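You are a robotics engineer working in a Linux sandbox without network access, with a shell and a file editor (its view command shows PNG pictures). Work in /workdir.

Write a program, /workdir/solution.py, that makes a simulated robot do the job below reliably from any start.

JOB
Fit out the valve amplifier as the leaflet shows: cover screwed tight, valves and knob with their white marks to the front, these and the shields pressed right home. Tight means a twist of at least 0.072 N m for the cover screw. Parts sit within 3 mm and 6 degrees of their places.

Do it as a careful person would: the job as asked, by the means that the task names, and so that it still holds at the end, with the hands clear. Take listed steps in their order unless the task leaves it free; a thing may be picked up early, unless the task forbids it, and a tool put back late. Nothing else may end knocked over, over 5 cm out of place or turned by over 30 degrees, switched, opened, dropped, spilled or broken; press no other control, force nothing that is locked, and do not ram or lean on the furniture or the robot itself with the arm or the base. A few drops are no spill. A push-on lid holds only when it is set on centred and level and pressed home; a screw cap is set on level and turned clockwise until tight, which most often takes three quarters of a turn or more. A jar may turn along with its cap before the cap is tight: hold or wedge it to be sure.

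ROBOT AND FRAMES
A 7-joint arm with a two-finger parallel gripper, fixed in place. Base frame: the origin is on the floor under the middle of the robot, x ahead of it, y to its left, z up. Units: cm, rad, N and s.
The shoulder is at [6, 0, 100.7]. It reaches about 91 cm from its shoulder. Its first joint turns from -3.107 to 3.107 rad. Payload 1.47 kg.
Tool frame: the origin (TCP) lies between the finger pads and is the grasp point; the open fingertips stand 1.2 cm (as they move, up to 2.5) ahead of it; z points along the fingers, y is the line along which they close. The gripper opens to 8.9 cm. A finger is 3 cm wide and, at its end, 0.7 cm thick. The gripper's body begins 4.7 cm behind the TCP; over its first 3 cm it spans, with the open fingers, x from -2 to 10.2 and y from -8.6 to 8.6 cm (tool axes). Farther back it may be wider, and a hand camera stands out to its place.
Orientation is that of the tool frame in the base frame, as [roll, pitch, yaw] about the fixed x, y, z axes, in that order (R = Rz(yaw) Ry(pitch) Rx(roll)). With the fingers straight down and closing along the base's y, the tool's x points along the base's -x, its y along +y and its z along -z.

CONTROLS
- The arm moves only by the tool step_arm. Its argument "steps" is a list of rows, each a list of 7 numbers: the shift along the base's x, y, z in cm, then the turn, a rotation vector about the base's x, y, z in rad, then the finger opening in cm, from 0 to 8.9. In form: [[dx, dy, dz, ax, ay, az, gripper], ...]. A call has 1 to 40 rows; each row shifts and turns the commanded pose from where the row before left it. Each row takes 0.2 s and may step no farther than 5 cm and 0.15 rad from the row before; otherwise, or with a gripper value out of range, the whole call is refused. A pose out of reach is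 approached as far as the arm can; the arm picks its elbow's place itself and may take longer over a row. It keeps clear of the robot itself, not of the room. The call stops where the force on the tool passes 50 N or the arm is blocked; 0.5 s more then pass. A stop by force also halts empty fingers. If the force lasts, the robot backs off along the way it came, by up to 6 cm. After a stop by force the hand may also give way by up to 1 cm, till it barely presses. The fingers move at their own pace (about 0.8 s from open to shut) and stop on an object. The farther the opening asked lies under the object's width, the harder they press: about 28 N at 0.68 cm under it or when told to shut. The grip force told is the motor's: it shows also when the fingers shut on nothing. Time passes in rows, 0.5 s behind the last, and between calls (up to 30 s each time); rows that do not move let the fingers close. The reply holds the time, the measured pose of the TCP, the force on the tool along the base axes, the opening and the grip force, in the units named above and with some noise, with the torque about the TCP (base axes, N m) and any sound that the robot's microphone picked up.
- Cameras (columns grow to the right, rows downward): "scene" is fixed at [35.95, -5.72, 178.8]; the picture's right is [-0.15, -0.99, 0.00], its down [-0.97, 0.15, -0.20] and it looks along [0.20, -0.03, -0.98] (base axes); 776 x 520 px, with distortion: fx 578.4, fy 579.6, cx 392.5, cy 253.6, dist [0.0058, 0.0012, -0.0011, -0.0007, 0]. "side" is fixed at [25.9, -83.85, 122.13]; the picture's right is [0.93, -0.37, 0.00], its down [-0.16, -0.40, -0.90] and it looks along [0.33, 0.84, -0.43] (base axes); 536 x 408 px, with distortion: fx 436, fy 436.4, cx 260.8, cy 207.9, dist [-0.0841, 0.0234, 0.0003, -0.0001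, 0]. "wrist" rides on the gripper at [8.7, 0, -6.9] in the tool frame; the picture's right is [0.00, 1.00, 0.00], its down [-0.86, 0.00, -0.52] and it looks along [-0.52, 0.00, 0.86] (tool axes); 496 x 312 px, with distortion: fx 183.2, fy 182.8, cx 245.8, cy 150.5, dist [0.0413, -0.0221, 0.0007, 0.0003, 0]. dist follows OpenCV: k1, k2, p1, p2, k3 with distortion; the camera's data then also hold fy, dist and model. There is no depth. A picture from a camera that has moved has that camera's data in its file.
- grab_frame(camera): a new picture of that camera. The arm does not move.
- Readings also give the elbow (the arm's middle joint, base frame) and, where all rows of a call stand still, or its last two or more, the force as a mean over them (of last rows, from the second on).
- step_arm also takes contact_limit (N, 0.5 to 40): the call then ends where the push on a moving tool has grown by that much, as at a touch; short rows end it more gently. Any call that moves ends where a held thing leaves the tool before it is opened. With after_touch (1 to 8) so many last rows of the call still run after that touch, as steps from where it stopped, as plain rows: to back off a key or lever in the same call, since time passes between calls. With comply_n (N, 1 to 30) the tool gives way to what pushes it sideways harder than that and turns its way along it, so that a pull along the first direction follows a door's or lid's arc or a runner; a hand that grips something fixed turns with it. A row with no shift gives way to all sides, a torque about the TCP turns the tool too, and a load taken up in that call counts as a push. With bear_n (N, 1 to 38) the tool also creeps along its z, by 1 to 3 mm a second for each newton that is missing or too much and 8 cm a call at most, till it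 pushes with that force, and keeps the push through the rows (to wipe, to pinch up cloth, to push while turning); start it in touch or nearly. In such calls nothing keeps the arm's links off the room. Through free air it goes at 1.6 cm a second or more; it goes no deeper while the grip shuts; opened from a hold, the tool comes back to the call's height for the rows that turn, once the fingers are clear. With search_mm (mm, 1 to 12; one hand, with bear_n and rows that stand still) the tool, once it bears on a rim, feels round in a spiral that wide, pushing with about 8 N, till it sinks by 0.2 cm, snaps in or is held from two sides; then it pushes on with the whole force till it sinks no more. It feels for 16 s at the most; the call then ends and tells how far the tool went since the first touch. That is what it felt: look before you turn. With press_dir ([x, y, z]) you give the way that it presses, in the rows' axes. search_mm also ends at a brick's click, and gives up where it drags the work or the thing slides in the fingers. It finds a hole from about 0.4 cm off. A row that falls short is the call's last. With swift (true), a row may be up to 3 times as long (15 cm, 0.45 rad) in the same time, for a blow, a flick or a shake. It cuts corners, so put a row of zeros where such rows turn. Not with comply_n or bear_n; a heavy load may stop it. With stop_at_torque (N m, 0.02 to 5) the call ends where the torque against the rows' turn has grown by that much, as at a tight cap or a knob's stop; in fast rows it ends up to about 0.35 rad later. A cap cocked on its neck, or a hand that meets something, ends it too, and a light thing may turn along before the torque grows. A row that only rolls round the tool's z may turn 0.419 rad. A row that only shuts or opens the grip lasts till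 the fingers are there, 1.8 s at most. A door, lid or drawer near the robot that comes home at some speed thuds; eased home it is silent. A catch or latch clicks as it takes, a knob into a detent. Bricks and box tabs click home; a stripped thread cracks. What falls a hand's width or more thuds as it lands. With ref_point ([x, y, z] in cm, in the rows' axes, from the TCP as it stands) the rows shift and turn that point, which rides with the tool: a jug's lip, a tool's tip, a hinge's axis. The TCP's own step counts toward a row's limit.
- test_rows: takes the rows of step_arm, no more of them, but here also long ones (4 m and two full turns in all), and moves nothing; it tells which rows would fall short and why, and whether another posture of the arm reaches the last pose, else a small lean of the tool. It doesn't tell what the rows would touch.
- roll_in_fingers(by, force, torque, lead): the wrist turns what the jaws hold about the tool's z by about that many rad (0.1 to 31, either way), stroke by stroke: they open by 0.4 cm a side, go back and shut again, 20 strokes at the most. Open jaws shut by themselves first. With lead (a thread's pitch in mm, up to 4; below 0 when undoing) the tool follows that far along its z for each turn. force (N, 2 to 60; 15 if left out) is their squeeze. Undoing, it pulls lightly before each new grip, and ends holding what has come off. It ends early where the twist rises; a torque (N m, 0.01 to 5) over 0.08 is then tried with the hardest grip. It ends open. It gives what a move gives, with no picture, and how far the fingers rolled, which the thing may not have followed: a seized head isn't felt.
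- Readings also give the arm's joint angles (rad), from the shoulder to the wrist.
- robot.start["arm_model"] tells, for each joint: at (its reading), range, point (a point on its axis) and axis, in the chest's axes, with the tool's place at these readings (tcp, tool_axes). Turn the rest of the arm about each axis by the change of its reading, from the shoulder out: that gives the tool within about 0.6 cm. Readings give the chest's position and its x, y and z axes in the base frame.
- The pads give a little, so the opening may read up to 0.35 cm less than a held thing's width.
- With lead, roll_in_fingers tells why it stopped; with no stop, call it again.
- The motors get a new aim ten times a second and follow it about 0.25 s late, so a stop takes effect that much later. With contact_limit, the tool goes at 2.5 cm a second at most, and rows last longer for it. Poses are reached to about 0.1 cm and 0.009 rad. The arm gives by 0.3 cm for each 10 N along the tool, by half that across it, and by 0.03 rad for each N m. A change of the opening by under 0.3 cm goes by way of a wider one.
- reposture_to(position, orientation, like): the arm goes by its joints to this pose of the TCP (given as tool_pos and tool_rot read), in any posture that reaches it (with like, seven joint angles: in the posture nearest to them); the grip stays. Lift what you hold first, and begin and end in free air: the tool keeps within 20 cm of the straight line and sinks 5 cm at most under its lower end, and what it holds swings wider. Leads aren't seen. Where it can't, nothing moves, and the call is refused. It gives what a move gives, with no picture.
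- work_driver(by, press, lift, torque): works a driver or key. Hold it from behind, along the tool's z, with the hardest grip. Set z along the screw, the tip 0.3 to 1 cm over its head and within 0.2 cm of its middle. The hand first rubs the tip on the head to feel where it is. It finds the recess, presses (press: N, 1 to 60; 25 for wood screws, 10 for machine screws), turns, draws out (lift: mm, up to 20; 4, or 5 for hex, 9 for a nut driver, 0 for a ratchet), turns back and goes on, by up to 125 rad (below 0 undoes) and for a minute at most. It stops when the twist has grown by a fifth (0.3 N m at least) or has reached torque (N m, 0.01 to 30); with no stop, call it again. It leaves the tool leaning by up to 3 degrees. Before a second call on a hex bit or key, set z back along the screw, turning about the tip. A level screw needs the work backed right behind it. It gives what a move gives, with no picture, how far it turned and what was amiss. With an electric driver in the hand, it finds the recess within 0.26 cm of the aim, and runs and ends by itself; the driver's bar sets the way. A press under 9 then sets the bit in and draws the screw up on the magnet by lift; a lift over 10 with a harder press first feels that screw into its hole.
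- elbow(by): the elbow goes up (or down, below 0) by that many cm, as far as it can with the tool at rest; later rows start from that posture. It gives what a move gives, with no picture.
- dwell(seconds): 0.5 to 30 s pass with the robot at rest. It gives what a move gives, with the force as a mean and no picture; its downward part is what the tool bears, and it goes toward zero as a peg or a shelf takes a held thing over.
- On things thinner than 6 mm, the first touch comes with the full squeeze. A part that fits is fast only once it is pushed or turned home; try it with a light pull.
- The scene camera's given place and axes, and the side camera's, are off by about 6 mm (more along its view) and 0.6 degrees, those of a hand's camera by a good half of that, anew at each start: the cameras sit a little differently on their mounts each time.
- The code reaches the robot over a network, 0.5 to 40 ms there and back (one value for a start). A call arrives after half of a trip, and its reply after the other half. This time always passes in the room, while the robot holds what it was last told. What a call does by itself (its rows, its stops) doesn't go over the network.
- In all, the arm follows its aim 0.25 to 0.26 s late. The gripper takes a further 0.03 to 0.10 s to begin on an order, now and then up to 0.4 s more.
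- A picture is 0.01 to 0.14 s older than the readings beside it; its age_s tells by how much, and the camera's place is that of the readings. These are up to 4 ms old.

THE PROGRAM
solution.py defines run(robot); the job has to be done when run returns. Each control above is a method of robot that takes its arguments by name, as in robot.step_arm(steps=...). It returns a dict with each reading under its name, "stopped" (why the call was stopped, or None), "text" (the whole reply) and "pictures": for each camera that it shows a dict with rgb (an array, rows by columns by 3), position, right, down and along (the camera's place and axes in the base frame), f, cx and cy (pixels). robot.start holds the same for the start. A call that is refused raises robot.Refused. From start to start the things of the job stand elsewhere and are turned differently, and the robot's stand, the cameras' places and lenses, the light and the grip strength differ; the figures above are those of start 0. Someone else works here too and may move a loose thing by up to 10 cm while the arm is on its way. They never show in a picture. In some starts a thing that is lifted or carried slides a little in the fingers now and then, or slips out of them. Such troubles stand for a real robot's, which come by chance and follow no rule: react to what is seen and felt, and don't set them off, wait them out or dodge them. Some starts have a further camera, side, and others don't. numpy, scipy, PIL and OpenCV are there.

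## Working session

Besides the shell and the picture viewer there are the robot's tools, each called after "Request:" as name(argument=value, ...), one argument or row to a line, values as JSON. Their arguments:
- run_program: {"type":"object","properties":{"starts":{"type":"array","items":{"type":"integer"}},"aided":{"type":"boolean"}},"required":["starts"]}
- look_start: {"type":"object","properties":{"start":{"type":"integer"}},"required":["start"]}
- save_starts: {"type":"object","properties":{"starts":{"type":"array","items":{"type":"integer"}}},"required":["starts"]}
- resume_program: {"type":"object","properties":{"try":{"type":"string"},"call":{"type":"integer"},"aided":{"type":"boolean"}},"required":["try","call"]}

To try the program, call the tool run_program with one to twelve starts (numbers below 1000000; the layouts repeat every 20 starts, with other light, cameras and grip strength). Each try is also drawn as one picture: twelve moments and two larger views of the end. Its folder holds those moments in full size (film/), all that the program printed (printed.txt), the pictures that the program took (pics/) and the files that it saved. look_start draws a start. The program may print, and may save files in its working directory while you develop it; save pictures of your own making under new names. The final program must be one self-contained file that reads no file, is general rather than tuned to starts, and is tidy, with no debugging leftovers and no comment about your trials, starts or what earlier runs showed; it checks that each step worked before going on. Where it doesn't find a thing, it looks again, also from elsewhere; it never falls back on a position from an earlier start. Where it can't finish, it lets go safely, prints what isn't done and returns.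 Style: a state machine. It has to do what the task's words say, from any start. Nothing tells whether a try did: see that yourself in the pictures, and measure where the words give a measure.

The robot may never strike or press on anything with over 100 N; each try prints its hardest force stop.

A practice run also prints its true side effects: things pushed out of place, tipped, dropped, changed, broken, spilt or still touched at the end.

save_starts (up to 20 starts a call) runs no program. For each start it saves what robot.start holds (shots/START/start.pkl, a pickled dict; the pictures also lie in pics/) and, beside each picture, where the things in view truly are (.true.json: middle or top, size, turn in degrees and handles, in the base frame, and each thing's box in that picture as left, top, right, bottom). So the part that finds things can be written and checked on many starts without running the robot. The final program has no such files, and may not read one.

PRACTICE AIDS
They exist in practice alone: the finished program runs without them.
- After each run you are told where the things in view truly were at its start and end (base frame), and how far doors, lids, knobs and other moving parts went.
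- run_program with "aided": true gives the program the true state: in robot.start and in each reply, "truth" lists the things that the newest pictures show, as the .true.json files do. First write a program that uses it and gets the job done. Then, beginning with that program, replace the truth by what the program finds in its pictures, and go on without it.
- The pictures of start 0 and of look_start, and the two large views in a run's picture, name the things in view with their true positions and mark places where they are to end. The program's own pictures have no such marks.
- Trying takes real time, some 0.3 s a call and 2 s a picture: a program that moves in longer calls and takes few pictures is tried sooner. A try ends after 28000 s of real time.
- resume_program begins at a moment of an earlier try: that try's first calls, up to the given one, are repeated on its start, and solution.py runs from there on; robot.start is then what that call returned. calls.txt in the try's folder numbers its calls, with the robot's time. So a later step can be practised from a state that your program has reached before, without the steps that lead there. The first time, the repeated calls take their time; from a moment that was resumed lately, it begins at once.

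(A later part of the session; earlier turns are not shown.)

```bash
cd /workdir; ls; wc -l src/*; cat src/a_head.py src/b_plan.py
```

```text
__pycache__
dev
pics
runs
shots
solution.py
src
start0
truth.py
v
  205 src/a_head.py
  320 src/b_plan.py
  235 src/c_see.py
  229 src/d_fit.py
  227 src/e_arm.py
  352 src/f_job.py
 1568 total
"""Fit out the valve amplifier: cover, two screws, knob, rectifier, driver valves, shields, power valves.

Units are cm, rad and N, in the robot's base frame. A hand pose is (x, y, z, yaw, tilt): the hand's camera
stands out toward yaw, and a positive tilt swings the fingers toward the camera's side. The chassis frame
has u toward its back and v toward its left; its front is -u.
"""
import itertools
import math
from dataclasses import dataclass, replace
from enum import Enum, auto

import cv2
import numpy as np
from scipy.optimize import least_squares
from scipy.spatial.transform import Rotation

# ---------------------------------------------------------------------------------------------------- the kit

BENCH_Z = 73.0          # nominal height of the bench; the chassis fit measures it
DECK = 5.8              # top of the chassis over the bench
POST = 5.0              # top of the cover's posts over the deck
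PIN = 1.5               # length of a valve's pins
SCREW_TWIST = 0.1       # N m at which the screwdriver is stopped, well over the 0.072 that counts as tight
GIVE = 0.03             # cm that the arm gives for each N along the tool
DOWN = np.array([0.0, 0.0, -1.0])
UP = -DOWN


@dataclass(frozen=True)
class Kind:
    """Shape of a thing: an upright box with rounded corners, which is a cylinder when half is (0, 0)."""
    half: tuple
    radius: float
    height: float
    grip_at: float = 0.0    # height of the TCP over the thing's foot while it is held

    @property
    def width(self):
        return 2 * (self.half[1] + self.radius)


KINDS = {
    'chassis': Kind((10.0, 15.0), 0.0, DECK),
    'rack': Kind((10.5, 6.0), 0.0, 2.6),
    'block': Kind((3.6, 1.8), 0.0, 2.4),
    'stand': Kind((5.25, 3.5), 0.2, 7.0),
    'other stand': Kind((5.25, 3.5), 0.2, 7.0),
    'tool': Kind((1.7, 1.7), 0.4, 22.0, 18.4),      # the blue electric screwdriver that the leaflet shows
    'other tool': Kind((1.7, 1.7), 0.6, 22.0),      # the yellow one of the kit next door
    'cover': Kind((5.0, 2.8), 0.0, 5.2, 4.2),
    'screw': Kind((0.0, 0.0), 0.45, 2.0, 4.0),
    'knob': Kind((0.0, 0.0), 1.4, 1.8, 2.85),
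    'rectifier': Kind((0.0, 0.0), 1.8, 10.9, 8.2),
    'driver': Kind((0.0, 0.0), 1.5, 9.0, 6.6),
    'shield': Kind((0.0, 0.0), 2.1, 8.1, 7.0),
    'power': Kind((0.0, 0.0), 2.3, 12.7, 9.2),
}
VALVES = ('rectifier', 'driver', 'power')
MARKED = VALVES + ('knob',)
# What a holder is stocked with: kind, u, v and height of its foot in the holder's frame.
HOLES = {'rack': (('rectifier', 4.0, -3.6, 1.1), ('driver', -4.0, -3.6, 1.1), ('driver', -8.0, 3.6, 1.1),
                  ('power', 0.0, 3.6, 1.1), ('power', 8.0, 3.6, 1.1)),
         'block': (('screw', -1.8, 0.0, 1.6), ('screw', 1.8, 0.0, 1.6)),
         'stand': (('tool', 0.0, 0.0, 0.6),), 'other stand': (('other tool', 0.0, 0.0, 0.6),)}
HOLDER = {kind: holder for holder, holes in HOLES.items() for kind, *_ in holes}
# What stands on the bare chassis: u, v, half sizes, radius, height over the deck.
FIXTURES = ((6.6, 11.8, 3.0, 3.0, 0.0, 5.2), (6.6, -11.8, 3.0, 3.0, 0.0, 5.2), (6.6, 0.0, 2.4, 4.5, 0.0, POST),
            (-6.0, 6.8, 0.0, 0.0, 1.9, 1.3), (-6.0, -6.8, 0.0, 0.0, 1.9, 1.3), (-6.6, 0.0, 0.0, 0.0, 0.3, 1.5))


@dataclass(frozen=True)
class Place:
    """Where a part belongs. Heights are those of the part's foot over the deck."""
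    name: str
    kind: str
    u: float
    v: float
    home: float             # when it is fitted
    meet: float             # where it first meets its counterpart
    clear: float            # where it passes over all that stands at the place

    @property
    def turn(self):
        """Yaw of the fitted part in the chassis frame; None where any will do."""
        return math.pi if self.kind in MARKED else math.pi / 2 if self.kind == 'cover' else None


PLACES = (
    Place('cover', 'cover', 6.6, 0.0, 0.0, 0.0, POST),
    Place('right screw', 'screw', 6.6, -3.9, 4.1, 5.2, 5.2),
    Place('left screw', 'screw', 6.6, 3.9, 4.1, 5.2, 5.2),
    Place('knob', 'knob', -6.6, 0.0, 0.2, 1.5, 1.5),
    Place('rectifier', 'rectifier', -0.2, 0.0, -PIN, 0.0, 0.0),
    Place('right driver valve', 'driver', -6.0, -6.8, -PIN, 0.0, 1.3),
    Place('left driver valve', 'driver', -6.0, 6.8, -PIN, 0.0, 1.3),
    Place('right shield', 'shield', -6.0, -6.8, 0.0, 1.3, 7.6),
    Place('left shield', 'shield', -6.0, 6.8, 0.0, 1.3, 7.6),
    Place('right power valve', 'power', -0.4, -11.8, -PIN, 0.0, 0.0),
    Place('left power valve', 'power', -0.4, 11.8, -PIN, 0.0, 0.0),
)
# Where the screwdriver's tip works.
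HEADS = tuple(replace(place, kind='tool', home=5.42, meet=5.92, clear=6.1) for place in PLACES if place.kind == 'screw')
STEPS = (*(('fit', place) for place in PLACES[:3]), *(('tighten', head) for head in HEADS),
         ('put back', replace(HEADS[-1], name='screwdriver')), *(('fit', place) for place in PLACES[3:]))


@dataclass(eq=False)
class Thing:
    """A thing on the bench. The yaw of a knob or a valve is the direction of its white mark."""
    kind: str
    foot: np.ndarray
    yaw: float = 0.0
    score: float = 0.0
    hole: tuple = None      # the holder's kind and the hole's number, for what stands in a holder

    def is_like(self, other):
        return other is not None and self.kind == other.kind and math.dist(self.foot, other.foot) < 1.7

    def point(self, u, v, w=0.0):
        return self.foot + rot_z(self.yaw) @ [u, v, w]

    def prism(self):
        shape = KINDS[self.kind]
        return (*self.foot[:2], self.yaw, *shape.half, shape.radius, self.foot[2] + shape.height)


class Trouble(Exception):
    """A step did not work; the state machine decides what follows."""


# --------------------------------------------------------------------------------------------------- geometry

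def wrap(angle):
    return (angle + math.pi) % (2 * math.pi) - math.pi


def unit(v):
    return v / np.maximum(np.linalg.norm(v, axis=-1, keepdims=True), 1e-9)


def rot_z(angle):
    c, s = math.cos(angle), math.sin(angle)
    return np.array([[c, -s, 0.0], [s, c, 0.0], [0.0, 0.0, 1.0]])


def tool_axes(yaw, tilt):
    """Rotation matrices of the tool for one or many yaws and tilts."""
    yaw, tilt = np.broadcast_arrays(np.asarray(yaw, float), np.asarray(tilt, float))
    cy, sy, ct, st = np.cos(yaw), np.sin(yaw), np.cos(tilt), np.sin(tilt)
    return np.stack([np.stack([cy * ct, sy, cy * st], -1), np.stack([sy * ct, -cy, sy * st], -1),
                     np.stack([st, 0 * st, -ct], -1)], -2)


def shifted(pose, shift):
    return np.r_[pose[:3] + shift, pose[3:]]


@dataclass
class Hold:
    """How a part sits in the fingers."""
    kind: str
    foot: np.ndarray        # the part's foot in the tool frame
    lean: float             # the tool's tilt at which the part is upright
    spin: float             # the part's yaw less the tool's

    @classmethod
    def planned(cls, kind, lean, spin, aside=0.0, higher=0.0):
        """The hold that keeps the fingertips' lower corner off whatever the part stands on."""
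        shape, inward = KINDS[kind], tool_axes(0.0, lean).T
        if kind == 'screw':
            return cls(kind, np.array([-0.7 * np.sign(lean), 0.0, 2.5]) + inward @ DOWN * 1.5, lean, spin)
        if kind == 'knob':
            rise = 0.35 + higher + abs(math.sin(lean)) * (1.5 + aside * np.sign(lean))
            return cls(kind, np.array([aside, 0.0, 2.5]) + inward @ DOWN * rise, lean, spin)
        return cls(kind, inward @ [aside, 0.0, -shape.grip_at - higher], lean, spin)

    def pose(self, foot, yaw):
        """The hand pose that has the part upright, with this foot and yaw."""
        turn = yaw - self.spin
        return np.r_[foot - tool_axes(turn, self.lean) @ self.foot, turn, self.lean]

    def moved(self, before, after):
        """This hold, changed as the one before has changed into the one after."""
        return Hold(self.kind, self.foot + after.foot - before.foot, self.lean + after.lean - before.lean,
                    self.spin + after.spin - before.spin)

    def bite(self):
        """How much of the part's height lies between the pads."""
        return KINDS[self.kind].height - (self.foot[2] - 2.5) / math.cos(self.lean)

    def axes(self):
        """The part's axes in the tool frame."""
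        return tool_axes(0.0, self.lean).T @ rot_z(self.spin)

    def spheres(self):
        shape = KINDS[self.kind]
        if self.kind == 'cover':
            own = [(x, y, 1.4, 1.8) for x in (-3.7, -1.2, 1.2, 3.7) for y in (-1.5, 1.5)]
        elif self.kind == 'tool':
            own = [(0.0, 0.0, z, 0.5) for z in (0.5, 2.0, 4.0, 6.0)] + [(0.0, 0.0, z, 2.6) for z in (10.0, 13.0, 16.0, 19.0, 20.5)]
        else:
            r = min(shape.radius, 1.2)
            own = [(0.0, 0.0, r, r)] + [(0.0, 0.0, z, shape.radius) for z in np.arange(3.0, shape.height - 1, 2.0)]
        own = np.array(own)
        return np.c_[own[:, :3] @ self.axes().T + self.foot, own[:, 3]]


# --------------------------------------------------------------------------------------------------- planning

CAMERA_IN_TOOL = np.array([8.673, -0.008, -6.957])
MAX_ROLL = 2.8          # the last joint stays inside this
LEANS = np.radians([0, 7, -7, 13, -13, 19, -19, 25, -25, 32, -32])
TOOL_LEANS = np.radians(np.arange(0, 56, 5))
# How far off its middle and how much higher than usual each kind may be held where room is short.
SHIFTS = {kind: ((0.0,), (0.0,)) for kind in KINDS} | {
    'cover': ((0.0, 1.0, -1.0, 2.0, -2.0, 3.0, -3.0), (0.0, 0.7, 1.4)), 'knob': ((0.0, 0.9, -0.9), (0.0, 0.3, 0.6))}


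def tip_length(opening):
    """How far the fingertips stand ahead of the TCP."""
    return float(np.interp(opening, [0.0, 3.0, 4.2, 5.6, 7.2, 8.9], [2.5, 2.5, 2.4, 2.2, 1.85, 1.25]))


def hand_spheres(opening):
    """Spheres (x, y, z, radius) in the tool frame that fill out the hand."""
    half, tip = opening / 2, tip_length(opening)
    spheres = [(0, 0, -7.0, 2.5), (0, 0, -17, 4.5), (0, 0, -22, 4.8),
               (9.3, 0, -8, 2.1), (6, 0, -10.6, 1.3), (-4.2, 0, -9.4, 2.0), (-4.2, 0, -11.4, 2.0)]
    pivot, knuckle = np.array([half + 1.1, tip - 4.4]), np.array([4.2 + 0.72 * half, tip - 6.7 - 0.28 * half])
    for side in (-1, 1):
        spheres += [(x, side * (half + out), tip - back, r) for x in (-1.0, 1.0)
                    for out, back, r in ((0.35, 0.5, 0.5), (0.45, 1.5, 0.65), (0.6, 2.7, 0.8))]
        spheres += [(0, side * y, z, 1.55) for y, z in (pivot, (pivot + knuckle) / 2, knuckle, (knuckle + (4.5, -9.5)) / 2)]
        spheres += [(0, side * y, z, r) for y, z, r in ((2.9, -6.9, 2.5), (2.3, -9.8, 3.1), (1.6, -12.8, 3.7))]
    return np.array(spheres, float)


def prism_gaps(points, prisms):
    """Level distance from points to the outlines of upright prisms, one column for each prism."""
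    dx, dy = points[..., 0, None] - prisms[:, 0], points[..., 1, None] - prisms[:, 1]
    c, s = np.cos(prisms[:, 2]), np.sin(prisms[:, 2])
    u, v = np.abs(c * dx + s * dy) - prisms[:, 3], np.abs(c * dy - s * dx) - prisms[:, 4]
    return np.hypot(np.maximum(u, 0), np.maximum(v, 0)) + np.minimum(np.maximum(u, v), 0) - prisms[:, 5]


class Kinematics:
    """The arm with its elbow straight up, solved for many poses at once."""

    def __init__(self, start):
        model, chest = start['arm_model'], np.array(start['chest axes']).T
        points = np.array(model['point']) @ chest.T + start['chest position']
        tcp = chest @ model['tcp'] + start['chest position']
        self.shoulder, elbow, wrist = points[1], points[3], points[5]
        self.upper, self.fore = np.linalg.norm(elbow - self.shoulder), np.linalg.norm(wrist - elbow)
        self.fore_skew = math.acos(unit(wrist - elbow) @ unit(chest @ model['axis'][4]))
        self.upper_skew = math.acos(unit(elbow - self.shoulder) @ unit(chest @ model['axis'][2]))
        local = Rotation.from_euler('xyz', start['tool_rot']).inv().apply(wrist - tcp)
        self.hand, self.offset = -local[2], math.hypot(*local[:2])
        self.roll_zero = model['at'][6] + math.atan2(local[1], local[0])

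    def polar(self, pose, roll=0.0):
        """Azimuth, radius, height, yaw from the azimuth (wound as the last joint's roll tells), tilt."""
        x, y = pose[:2] - self.shoulder[:2]
        azimuth = math.atan2(y, x)
        return np.array([azimuth, math.hypot(x, y), pose[2], wrap(pose[3] - azimuth + roll) - roll, pose[4]])

    def from_polar(self, polar):
        azimuth, radius, z, yaw, tilt = np.moveaxis(polar, -1, 0)
        return np.stack([self.shoulder[0] + radius * np.cos(azimuth), self.shoulder[1] + radius * np.sin(azimuth),
                         z, yaw + azimuth, tilt], -1)

    def solve(self, poses):
        """Joint angles, the wrist's place and the reach that is left, for each pose."""
        axes = tool_axes(poses[:, 3], poses[:, 4])
        along = axes[:, :, 2]
        hub = poses[:, :3] - self.hand * along
        forward = unit((hub - self.shoulder) * [1, 1, 0])
        for _ in range(10):
            out = unit(forward - along * np.sum(forward * along, 1, keepdims=True))
            wrist = hub - self.offset * out
            x, y, z = (wrist - self.shoulder).T
            span = np.sqrt(x * x + y * y + z * z)
            reached = np.minimum(span, self.upper + self.fore - 1e-3)
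            rise, base = np.arcsin(z / span), np.arctan2(y, x)
            at_wrist = np.arccos(np.clip((self.fore ** 2 + reached ** 2 - self.upper ** 2) / (2 * self.fore * reached), -1, 1))
            slope = rise - at_wrist - self.fore_skew
            forward = np.stack([np.cos(base) * np.cos(slope), np.sin(base) * np.cos(slope), np.sin(slope)], 1)
        at_shoulder = np.arcsin(np.clip(np.sin(at_wrist) * self.fore / self.upper, -1, 1))
        left = np.stack([-np.sin(base), np.cos(base), 0 * base], 1)
        hinge = unit(np.cross(forward, along))
        joints = np.stack([
            base, math.pi / 2 - rise - at_shoulder - self.upper_skew, 0 * base,
            at_shoulder + at_wrist + self.upper_skew + self.fore_skew,
            np.arctan2(np.sum(np.cross(left, hinge) * forward, 1), np.sum(left * hinge, 1)),
            np.arccos(np.clip(np.sum(forward * along, 1), -1, 1)),
            wrap(self.roll_zero - np.arctan2(-np.sum(out * axes[:, :, 1], 1), -np.sum(out * axes[:, :, 0], 1)))], 1)
        return joints, wrist, self.upper + self.fore - span

    @staticmethod
    def strain(joints, spare):
        """0 for an easy posture, 1 at the edge of what the arm follows well."""
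        return np.maximum.reduce([(3.0 - spare) / 2.5, (0.65 - joints[:, 5]) / 0.3, (joints[:, 3] - 2.6) / 0.3,
                                  (np.abs(joints[:, 6]) - MAX_ROLL + 0.3) / 0.3, (np.abs(joints[:, 4]) - 1.2) / 0.5,
                                  0 * spare])


class Planner:
    """Chooses holds and paths that the arm can follow and that keep the hand off the known things."""

    def __init__(self, kinematics, world):
        self.kin, self.world = kinematics, world

    def judge(self, poses, spheres, prisms):
        """Strain, clearance from known things and clearance from unknown ground, for each pose."""
        joints, wrist, spare = self.kin.solve(poses)
        centres = poses[:, None, :3] + np.einsum('nij,kj->nki', tool_axes(poses[:, 3], poses[:, 4]), spheres[:, :3])
        centres, radii = np.concatenate([centres, wrist[:, None]], 1), np.r_[spheres[:, 3], 7.0]
        aside, above = prism_gaps(centres, prisms), centres[..., 2, None] - prisms[:, 6]
        gaps = np.hypot(np.maximum(aside, 0), np.maximum(above, 0)) + np.minimum(np.maximum(aside, above), 0)
        large = radii > 1.5
        unknown = self.world.unknown_gaps(centres[:, large], self.kin.shoulder) - radii[large]
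        return self.kin.strain(joints, spare), (gaps.min(2) - radii).min(1), unknown.min(1), joints[:, 6]

    def cost(self, poses, spheres, prisms, least=0.15):
        """Cost of each of several short runs of poses; infinite where the hand cannot go."""
        strain, gap, unknown, _ = (a.reshape(poses.shape[:2]) for a in self.judge(poses.reshape(-1, 5), spheres, prisms))
        strain, gap, unknown = strain.max(1), gap.min(1), unknown.min(1)
        cost = 2 * strain ** 2 + 3 * np.maximum(1.3 - gap, 0) ** 2 + 0.4 * np.maximum(0.5 - unknown, 0)
        return np.where((strain > 1) | (gap < least), np.inf, cost)

    def opening_for(self, kind):
        return KINDS[kind].width + {'cover': 1.8, 'tool': 2.4}.get(kind, 1.4)

    def hover(self, grasp, thing):
        """The pose from which the hand looks at a thing and goes in to it."""
        top = max(thing.foot[2] + KINDS[thing.kind].height + 5.0, self.world.bench + 11.5)
        return shifted(grasp, -tool_axes(*grasp[3:])[:, 2] * (top - grasp[2]) / math.cos(grasp[4]))

    def choose_hold(self, thing, place):
        """The cheapest hold that serves both where the thing stands and at its place, after its cost."""
        spins = np.radians(np.arange(-180, 180, {'cover': 180, 'tool': 90}.get(thing.kind, 10)))
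        leans, places = (TOOL_LEANS, HEADS) if thing.kind == 'tool' else (LEANS, [place])
        spheres, prisms = hand_spheres(self.opening_for(thing.kind)), self.world.prisms(without=thing)
        best = (math.inf, None)
        for extra, aside, higher in sorted((0.15 * a * a + 0.7 * h, a, h) for a, h in itertools.product(*SHIFTS[thing.kind])):
            if extra >= best[0]:
                break
            holds, picks = [], []
            for lean, spin in itertools.product(leans, spins):
                hold = Hold.planned(thing.kind, lean, spin, aside, higher)
                grasp = hold.pose(thing.foot, thing.yaw)
                if hold.bite() > 0.4:
                    hover = self.hover(grasp, thing)
                    holds.append(hold)
                    picks.append([grasp, (2 * grasp + hover) / 3, hover, shifted(grasp, UP * self.world.pull_out(thing))])
            if not holds:
                continue
            cost = self.cost(np.array(picks), spheres, prisms) + extra
            cost += [self.own_cost(hold) for hold in holds]
            for index in np.argsort(cost)[:120]:
                if cost[index] < best[0]:
                    setting = max(self.choose_yaw(holds[index], each)[1] for each in places)
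                    best = min(best, (cost[index] + setting, holds[index]), key=lambda option: option[0])
        return best

    @staticmethod
    def own_cost(hold):
        """An upright hand is best, and its camera should see a valve's stripe."""
        leaning = (0.001 if hold.kind == 'tool' else 0.006) * math.degrees(hold.lean) ** 2
        return leaning + 6 * max(abs(wrap(hold.spin)) - 0.5, 0) ** 2 * (hold.kind in VALVES)

    def choose_yaw(self, hold, place):
        """The part's yaw at its place, where that is free, and the cost of setting it there."""
        if place.turn is None:
            yaws = hold.spin + np.radians(np.arange(-180, 180, 15))
        else:
            yaws = self.world.chassis.yaw + place.turn + np.array([0.0, math.pi] if place.kind == 'cover' else [0.0])
        stages = ((place.home - 0.3, -0.35 * (place.kind == 'tool')), (place.meet, 0.0), (place.clear + 2.0, 0.0))
        poses = np.array([[hold.pose(self.world.site(place) + UP * height, yaw + turn) for height, turn in stages] for yaw in yaws])
        cost = self.cost(poses, hand_spheres(self.opening_for(hold.kind)), self.world.prisms(around=place))
        cost += 0.05 * np.abs([self.kin.polar(run[0])[3] for run in poses])
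        return float(yaws[np.argmin(cost)]), float(cost.min())

    def view(self, target, start, height, side=None, slant=0.4, yaws=np.arange(-2.5, 2.6, 0.5), tilts=(0.0, 0.3, -0.3)):
        """A pose near start with the camera about that high over the target, and by that slant to that side of it."""
        azimuth, poses, extras = self.kin.polar(np.r_[target, 0.0, 0.0])[0], [], []
        for yaw, tilt, off, higher in itertools.product(yaws, tilts, (0.4, 0.2, 0.6), (0.0, 4.0, -4.0)):
            axes = tool_axes(azimuth + yaw, tilt)
            sight = axes @ [-off, 0.0, 1.0]
            camera = target + sight / sight[2] * (height + higher)
            pose = np.r_[camera - axes @ CAMERA_IN_TOOL, azimuth + yaw, tilt]
            extra = 0.02 * math.dist(pose[:3], start[:3]) + 0.25 * abs(yaw - self.kin.polar(start)[3])
            extra += 0.5 * abs(tilt) + 1.5 * abs(off - 0.4) + 0.1 * abs(higher) + 5 * max(0.8 + sight[2] / np.linalg.norm(sight), 0)
            if side is not None:
                extra += 0.5 * np.linalg.norm((camera - target)[:2] - slant * height * rot_z(side)[:2, 0])
            poses.append([pose])
            extras.append(extra)
        cost = self.cost(np.array(poses), hand_spheres(8.9), self.world.prisms(), least=2.0) + extras
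        if not np.isfinite(cost.min()):
            raise Trouble('there is no pose to look from')
        return poses[np.argmin(cost)][0]

    def between(self, corners):
        """Poses along the legs that join polar corners, one for each row of a move."""
        poses = []
        for a, b in zip(corners, corners[1:]):
            d = b - a
            length = math.sqrt((d[0] * max(a[1], b[1])) ** 2 + d[1] ** 2 + d[2] ** 2)
            count = math.ceil(max(length / 3.2, math.hypot(d[3] + d[0], d[4]) / 0.125) - 1e-6)
            poses += [a + d * k / count for k in range(1, count + 1)]
        return self.kin.from_polar(np.array(poses or [corners[-1]]))

    def route(self, start, roll, goal, spheres, steady):
        """The shortest of a family of up, across and down paths that keeps well clear; a steady one keeps the tilt."""
        a, b = self.kin.polar(start, roll), self.kin.polar(goal)
        prisms = self.world.prisms()
        end_strain, end_gap, _, _ = self.judge(np.array([start, goal]), spheres, prisms)
        families = [[a, b]]
        for rise, radius, early in itertools.product((0, 3, 6, 10, 14, 19), (99, 68, 62, 54, 45), (0.0, 0.5, 1.0)):
            if (radius < 99 and radius >= max(a[1], b[1])) or (early and radius == 99):
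                continue
            height, sides = max(a[2], b[2]) + rise, []
            for end in (a, b):
                straight = np.r_[end[:2], end[2] + early * (height - end[2]), end[3:]]
                upright = end[1] > radius and not steady
                sides.append([end, straight, np.r_[end[0], min(end[1], radius), height, end[3], end[4] * (not upright)]])
            families.append(sides[0] + sides[1][::-1])
        best = (math.inf, None)
        for path in sorted(map(self.between, families), key=len):
            if 0.03 * len(path) >= best[0]:
                break
            strain, gap, unknown, rolls = self.judge(path, spheres, prisms)
            near = [np.linalg.norm(path[:, :3] - end[:3], axis=1) for end in (start, goal)]
            wanted = np.minimum.reduce([np.full(len(path), 3.0)] + [g + 0.25 * d for g, d in zip(end_gap, near)])
            leaving = np.arange(len(path)) < 4
            allowed = np.where(leaving, max(1.1, end_strain[0]), 1.1)
            jumps = np.abs(np.diff(rolls))[3:]
            if (strain > allowed).any() or (jumps > 0.6).any() or (gap < np.minimum(wanted - 0.3, 0.5)).any():
                continue
            cost = 0.03 * len(path) + 1.5 * max((wanted - gap).max(), 0) + 0.3 * max(-unknown.min(), 0)
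            best = min(best, (cost, path), key=lambda option: option[0])
        return best[1]


class World:
    """What is known of the bench."""

    def __init__(self):
        self.chassis = None
        self.loose = []         # holders, and the parts that stand by themselves
        self.emptied = set()    # the holders' holes that parts were taken from
        self.fitted = []        # places that have their part
        self.visited = []       # outlines of parts that were taken away: free ground

    @property
    def bench(self):
        return BENCH_Z if self.chassis is None else self.chassis.foot[2]

    def site(self, place):
        return self.chassis.point(place.u, place.v, DECK)

    def at_home(self, place, chassis=None):
        chassis = chassis or self.chassis
        return Thing(place.kind, chassis.point(place.u, place.v, DECK + place.home), chassis.yaw + (place.turn or 0.0))

    def contents(self, holder):
        return [Thing(kind, holder.point(*at), wrap(holder.yaw + math.pi), hole=(holder.kind, number))
                for number, (kind, *at) in enumerate(HOLES.get(holder.kind, ())) if (holder.kind, number) not in self.emptied]

    def unfitted(self):
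        return self.loose + [thing for holder in self.loose for thing in self.contents(holder)]

    def of_kind(self, kind):
        return [thing for thing in self.unfitted() if thing.kind == kind]

    def wanted(self, kind):
        """How many things of a kind should stand about."""
        return 1 if kind in HOLES else sum(place.kind == kind and place not in self.fitted for place in PLACES)

    def lacks(self, kind):
        """Whether too few things of a kind are known, not counting those that were looked for in vain."""
        return sum(thing.score > 0 for thing in self.of_kind(kind)) < self.wanted(kind)

    def doubt(self, kind):
        for thing in self.of_kind(kind):
            thing.score = 0.0

    def is_free(self, thing, others):
        """Whether a thing could stand there, beside the chassis and these others."""
        prisms = np.array([other.prism() for other in [self.chassis, *others]])
        return prism_gaps(thing.foot, prisms).min() > 0.3 * KINDS[thing.kind].width

    def merge(self, kind, found, picture):
        """Take new finds as the last word. Former ones stay while too few are known, first those that are out of view."""
        former = [thing for thing in self.of_kind(kind) if all(math.dist(thing.foot, new.foot) > 3.0 for new in found)]
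        former.sort(key=lambda thing: (thing.score == 0, bool(picture.shows(thing.foot))))
        self.loose = [thing for thing in self.loose if thing.kind != kind] + (found + former)[:self.wanted(kind)]

    def take(self, part):
        self.loose = [thing for thing in self.loose if not thing.is_like(part)]
        self.emptied.add(part.hole)
        if part.kind != 'tool':
            self.visited.append(part.prism())

    def pull_out(self, thing):
        """How far a part must rise straight up to be free of what it stands in."""
        return PIN + 1.0 if thing.kind in VALVES else {'screw': 1.6, 'tool': 7.6}.get(thing.kind, 1.0)

    def prisms(self, without=None, around=None):
        """Outlines (x, y, yaw, half sizes, radius, top) of the obstacles, less those that the hand works at."""
        rows = [thing.prism() for thing in self.unfitted() if not thing.is_like(without)
                and not (without and (without.kind, thing.kind) == ('screw', 'block'))]
        own = [(*self.chassis.point(u, v)[:2], self.chassis.yaw, a, b, r, self.bench + DECK + h) for u, v, a, b, r, h in FIXTURES]
        own += [self.at_home(place).prism() for place in self.fitted] + [self.chassis.prism()]
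        if around is not None:
            own = [row for row in own if prism_gaps(self.site(around), np.array([row]))[0] > 0]
        return np.array(rows + own + [(0.0, 0.0, 0.0, 0.0, 0.0, 500.0, self.bench - 1.5)])

    def unknown_gaps(self, points, shoulder):
        """Behind the work, ground that is not known is taken to rise like a leaning leaflet."""
        known = [thing.prism() for thing in self.loose if 'stand' not in thing.kind]
        away = prism_gaps(points, np.array(known + self.visited + [self.chassis.prism()])).min(-1) - 4.0
        behind = np.linalg.norm(points[..., :2] - shoulder[:2], axis=-1) - math.dist(self.chassis.foot[:2], shoulder[:2]) - 14.0
        over = points[..., 2] - self.bench
        return np.maximum((over - 2.2 * np.minimum(away, behind)) / 2.42, over - 32.0)
```

```bash
cd /workdir; cat src/c_see.py
```

```text
# ----------------------------------------------------------------------------------------------------- vision

GREY, BLACK, WHITE, STEEL = (105, 104, 102), (22, 22, 22), (215, 215, 215), (175, 175, 175)
CREAM, WOOD, GREEN, COPPER = (190, 178, 138), (175, 128, 78), (72, 102, 88), (175, 95, 45)
TO_FEATURES = np.array([[1 / 3, 1 / 3, 1 / 3], [0.8, 0.0, -0.8], [-0.8, 1.6, -0.8]], np.float32)
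TOOL_COLOURS = {'stand': (28, 62, 150), 'other stand': (200, 150, 20)}
# Radius and top of a valve's base, and radius and height of the rim of its silvered cap.
VALVE_LOOKS = {'rectifier': (1.53, 4.05, 1.25, 10.5), 'driver': (1.47, 4.05, 1.02, 8.72), 'power': (1.56, 4.1, 1.36, 12.18)}
SLOTS = np.arange(-3, 4) * 0.7


def features(rgb):
    """Log brightness, warmth and greenness: exposure and colour cast only shift them."""
    return cv2.transform(np.log(np.asarray(rgb, np.float32) + 12.0), TO_FEATURES)


class Picture:
    """A camera's picture with its place, which a mount correction (shift and turn in its own axes) amends."""

    def __init__(self, data, place, mount=np.zeros(6)):
        self.rgb = np.asarray(data['rgb'])
        self.focal = np.array([data['f'], data.get('fy', data['f'])])
        self.centre = np.array([data['cx'], data['cy']])
        self.dist = np.array(data.get('dist', np.zeros(5)), float)
        self.given = (np.array(place, float), np.array([data['right'], data['down'], data['along']], float).T)
        self.remount(mount)
        self.features = features(self.rgb)
        sharp, mean = (cv2.GaussianBlur(self.rgb.astype(np.float32), (0, 0), blur) for blur in (0.6, 3.0))
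        self.slopes = [cv2.transform(cv2.Sobel(sharp, -1, *order, scale=1 / 8) / (mean + 12.0), TO_FEATURES)
                       for order in ((1, 0), (0, 1))]
        self.free = np.ones(self.rgb.shape[:2], np.uint8)

    def remount(self, mount):
        place, axes = self.given
        self.place = place + axes @ mount[:3]
        self.axes = axes @ Rotation.from_rotvec(mount[3:]).as_matrix()

    def project(self, points, precision=np.float32):
        """Pixels of points; those that the lens cannot show fall outside the picture."""
        local = (np.asarray(points, float) - self.place) @ self.axes
        depth = np.maximum(local[..., 2], 1e-3)
        x, y = local[..., 0] / depth, local[..., 1] / depth
        r2, (k1, k2, p1, p2) = x * x + y * y, self.dist[:4]
        gain = 1 + r2 * (k1 + k2 * r2)
        pixels = np.stack([x * gain + 2 * p1 * x * y + p2 * (r2 + 2 * x * x),
                           y * gain + p1 * (r2 + 2 * y * y) + 2 * p2 * x * y], -1) * self.focal + self.centre
        return np.where((r2 < 2.9)[..., None], pixels, -50.0).astype(precision)

    def on_level(self, pixel, z):
        """The point at height z that a pixel shows."""
        matrix = np.array([[self.focal[0], 0, self.centre[0]], [0, self.focal[1], self.centre[1]], [0, 0, 1.0]])
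        ray = self.axes @ np.r_[cv2.undistortPoints(np.array([[pixel]], float), matrix, self.dist).ravel(), 1.0]
        return self.place + ray * (z - self.place[2]) / ray[2]

    def mask_out(self, centres, radii):
        """Mark what these spheres of the robot hide."""
        for centre, radius in zip(centres, radii):
            sight = unit(centre - self.place)
            side = unit(np.cross(sight, self.axes[:, 1]))
            rim = self.project([centre + radius * (math.cos(a) * side + math.sin(a) * np.cross(sight, side))
                                for a in np.arange(0, 2 * math.pi, 0.4)])
            rim = rim[rim[:, 0] != -50.0]
            if len(rim) > 2:
                cv2.fillConvexPoly(self.free, np.round(rim).astype(np.int32), 0)

    def sample(self, image, points):
        """Values of an image at points, which are arranged in rows and columns."""
        return cv2.remap(image, self.project(points), None, cv2.INTER_LINEAR)

    def shows(self, points):
        pixels = self.project(np.reshape(points, (1, -1, 3)))
        return cv2.remap(self.free, pixels, None, cv2.INTER_NEAREST).reshape(np.shape(points)[:-1]) > 0

    def plan(self, centre, half, step):
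        """The level plane through centre seen from above: columns along x, rows along y; and where it is in view."""
        ticks = np.arange(-round(half / step), round(half / step) + 1) * step
        points = centre + np.stack([*np.meshgrid(ticks, ticks), np.zeros((len(ticks),) * 2)], -1)
        pixels = self.project(points)
        blur = 0.45 * step * self.focal[0] / np.linalg.norm(centre - self.place)
        image = cv2.GaussianBlur(self.features, (0, 0), blur) if blur > 0.5 else self.features
        view, seen = cv2.remap(image, pixels, None, cv2.INTER_LINEAR), cv2.remap(self.free, pixels, None, cv2.INTER_NEAREST) > 0
        view[~seen] = np.median(view[seen], axis=0) if seen.any() else 0.0
        return view, seen


class Sketch:
    """A small drawing of a thing from above, in its own axes, to be matched with a plan view."""
    FINE = 4

    def __init__(self, half_u, half_v, step, ground):
        self.step, self.count = step, np.array([round(half_u / step), round(half_v / step)])
        columns, rows = (2 * self.count + 1) * self.FINE
        self.canvas = np.full((rows, columns, 3), ground, np.uint8)

    def fill(self, points, colour):
        pixels = (np.asarray(points) / self.step + self.count + 0.5) * self.FINE - 0.5
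        cv2.fillConvexPoly(self.canvas, cv2.convexHull(np.round(pixels * 16).astype(np.int32)), colour, cv2.LINE_8, 4)

    def box(self, u, v, half_u, half_v, colour, to=(0.0, 0.0)):
        corners = np.array([(u + a * half_u, v + b * half_v) for a in (-1, 1) for b in (-1, 1)])
        self.fill(np.r_[corners, corners + to], colour)

    def disc(self, u, v, radius, colour, to=(0.0, 0.0)):
        """A disc, drawn out toward another centre where an upright cylinder is seen at a slant."""
        ring = circle(radius, 24)[:, :2] + (u, v)
        self.fill(np.r_[ring, ring + to], colour)

    def template(self):
        small = cv2.resize(self.canvas, tuple(2 * self.count + 1), interpolation=cv2.INTER_AREA)
        return features(cv2.GaussianBlur(small, (0, 0), 0.6))


def circle(radius, count, z=0.0):
    angles = np.arange(count) * 2 * math.pi / count
    return np.stack([radius * np.cos(angles), radius * np.sin(angles), np.full(count, z)], 1)


def sketch(kind, step, slant, tool=None):
    """The template of a kind and the height that it lies at; slant is how things shift per cm of height over it."""
    slant = np.asarray(slant)
    if kind == 'chassis':
        art = Sketch(11.0, 16.0, step, GREY)
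        art.box(0, 0, 10, 15, GREEN)
        for place in PLACES:
            if place.kind in VALVES:
                art.disc(place.u, place.v, 1.6, (150, 148, 140) if place.kind == 'driver' else (200, 195, 175))
        for v in (-11.8, 11.8):
            art.box(*(np.array([6.6, v]) + 3 * slant), 3.0, 3.0, BLACK)
        art.box(*(np.array([6.6, 0.0]) + 3 * slant), 2.2, 1.3, COPPER)
        art.box(*(np.array([6.6, 0.0]) + 4 * slant), 1.1, 2.5, (70, 70, 72))
    elif kind == 'rack':
        art = Sketch(11.7, 7.2, step, GREY)
        art.box(0, 0, 10.5, 6, WOOD)
        for valve, u, v, _ in HOLES[kind]:
            art.disc(u, v, 0.85 * KINDS[valve].radius, (100, 92, 80), slant * (KINDS[valve].height - 3.0))
    elif kind == 'block':
        art = Sketch(4.8, 2.9, step, GREY)
        art.box(0, 0, 3.6, 1.8, WOOD)
    elif kind in TOOL_COLOURS:
        art = Sketch(8.7, 8.7, step, GREY)
        art.box(0, 0, 5.25, 3.5, (120, 85, 50), -6.5 * slant)
        art.box(0, 0, 5.25, 3.5, WOOD)
        art.disc(0, 0, 0.5, (90, 65, 40))
        if tool is not None:
            art.box(*(4.5 * slant), 2.2, 2.2, tool, 13.5 * slant)
    elif kind == 'cover':
        art = Sketch(5.6, 3.4, step, GREY)
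        art.box(0, 0, 5, 2.8, CREAM)
        for u in SLOTS:
            art.box(u, 0, 0.15, 1.7, (45, 42, 35))
        for u in (-3.9, 3.9):
            art.disc(u, 0, 0.3, (60, 55, 45))
    elif kind == 'shield':
        art = Sketch(2.7, 2.7, step, GREY)
        art.disc(0, 0, 2.05, STEEL)
        art.disc(0, 0, 0.9, (70, 70, 70))
    else:
        art = Sketch(2.8, 2.8, step, GREY)
        art.disc(0, 0, 1.35, (32, 32, 32), -1.8 * slant)
    return art.template()


SEARCH = {   # plan step, yaw step in degrees, yaw range in degrees
    'chassis': (0.5, 5, 360), 'rack': (0.4, 5, 360), 'block': (0.25, 6, 180), 'stand': (0.3, 6, 180),
    'other stand': (0.3, 6, 180), 'cover': (0.2, 6, 180), 'shield': (0.2, 1, 1), 'knob': (0.2, 1, 1)}


def search(picture, kind, centre, half, count=3, colour=None):
    """The best matches of a kind within half of centre, which gives the height that it stands at."""
    step, turn, span = SEARCH[kind]
    shape = KINDS[kind]
    level = np.asarray(centre, float) + UP * shape.height
    view, seen = picture.plan(level, half + step * math.hypot(*sketch(kind, step, np.zeros(2)).shape[:2]) / 2, step)
    size, middle = view.shape[0], (view.shape[0] - 1) / 2
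    slant = (level - picture.place)[:2] / (picture.place[2] - level[2]) * (half < 20)
    found, apart = [], min(0.9 * shape.width, 6.0)
    for yaw in np.radians(np.arange(0, span, turn)):
        axes = rot_z(yaw)[:2, :2]
        to_view = np.c_[axes, middle - axes @ [middle, middle]]
        turned = cv2.warpAffine(view, to_view, (size, size), flags=cv2.INTER_LINEAR | cv2.WARP_INVERSE_MAP,
                                borderMode=cv2.BORDER_REPLICATE)
        template = sketch(kind, step, slant @ axes, colour)
        scores = match(turned, template)
        for _ in range(count):
            _, score, _, (column, row) = cv2.minMaxLoc(scores)
            pixel = to_view @ np.r_[peak(scores, row, column) + (np.array(template.shape[1::-1]) - 1) / 2, 1.0]
            offset = (pixel - middle) * step
            if np.abs(offset).max() <= half and seen[round(pixel[1]), round(pixel[0])]:
                found.append(Thing(kind, np.asarray(centre, float) + np.r_[offset, 0.0], wrap(yaw), score))
            cv2.circle(scores, (column, row), round(apart / step), -1.0, -1)
    best = []
    for thing in sorted(found, key=lambda t: -t.score):
        if all(math.dist(thing.foot, other.foot) > apart or (span > 180 and abs(wrap(thing.yaw - other.yaw)) > 2.0)
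               for other in best):
            best.append(thing)
    return best[:count]


def search_stand(picture, kind, centre, half):
    """Matches of a stand with its electric screwdriver, which shows as a large blue or yellow patch."""
    step, stands = 0.4, []
    view, seen = picture.plan(centre + UP * 16.0, half, step)
    warmth = view[..., 1] - np.median(view[..., 1])
    mask = warmth < -0.55 if kind == 'stand' else (warmth > 0.85) & (view[..., 2] > 0.35)
    mask = cv2.morphologyEx((mask & seen).astype(np.uint8), cv2.MORPH_OPEN, np.ones((4, 4), np.uint8))
    _, _, stats, middles = cv2.connectedComponentsWithStats(mask)
    for area, middle in zip(stats[1:, cv2.CC_STAT_AREA] * step ** 2, middles[1:]):
        if 11.0 < area < 130.0:
            near = centre + np.r_[(middle - (len(view) - 1) / 2) * step, 0.0]
            stands += search(picture, kind, near, 6.0, 1, TOOL_COLOURS[kind])
    return [stand for stand in stands if stand.score > 0.45]


def match(view, template):
    """Normalised correlation, damped where the view has far less contrast than the template."""
    rows, columns = template.shape[:2]
    centred = template - template.mean((0, 1))
    product = cv2.matchTemplate(view - view.mean((0, 1)), centred, cv2.TM_CCORR)
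    mean, square = (cv2.blur(image, (columns, rows), anchor=(0, 0))[:product.shape[0], :product.shape[1]]
                    for image in (view, view * view))
    own = float((centred ** 2).sum(2).mean())
    spread = np.maximum((square - mean * mean).sum(2), 0) + 0.04 * own
    return product / (rows * columns * np.sqrt(spread * own))


def peak(scores, row, column):
    """Column and row of a maximum, to a fraction of a pixel."""
    def vertex(line, at):
        if not 0 < at < len(line) - 1:
            return at
        a, b, c = line[at - 1:at + 2]
        return at + float(np.clip((a - c) / min(2 * (a - 2 * b + c), -1e-9), -0.5, 0.5))
    return np.array([vertex(scores[row], column), vertex(scores[:, column], row)])
```

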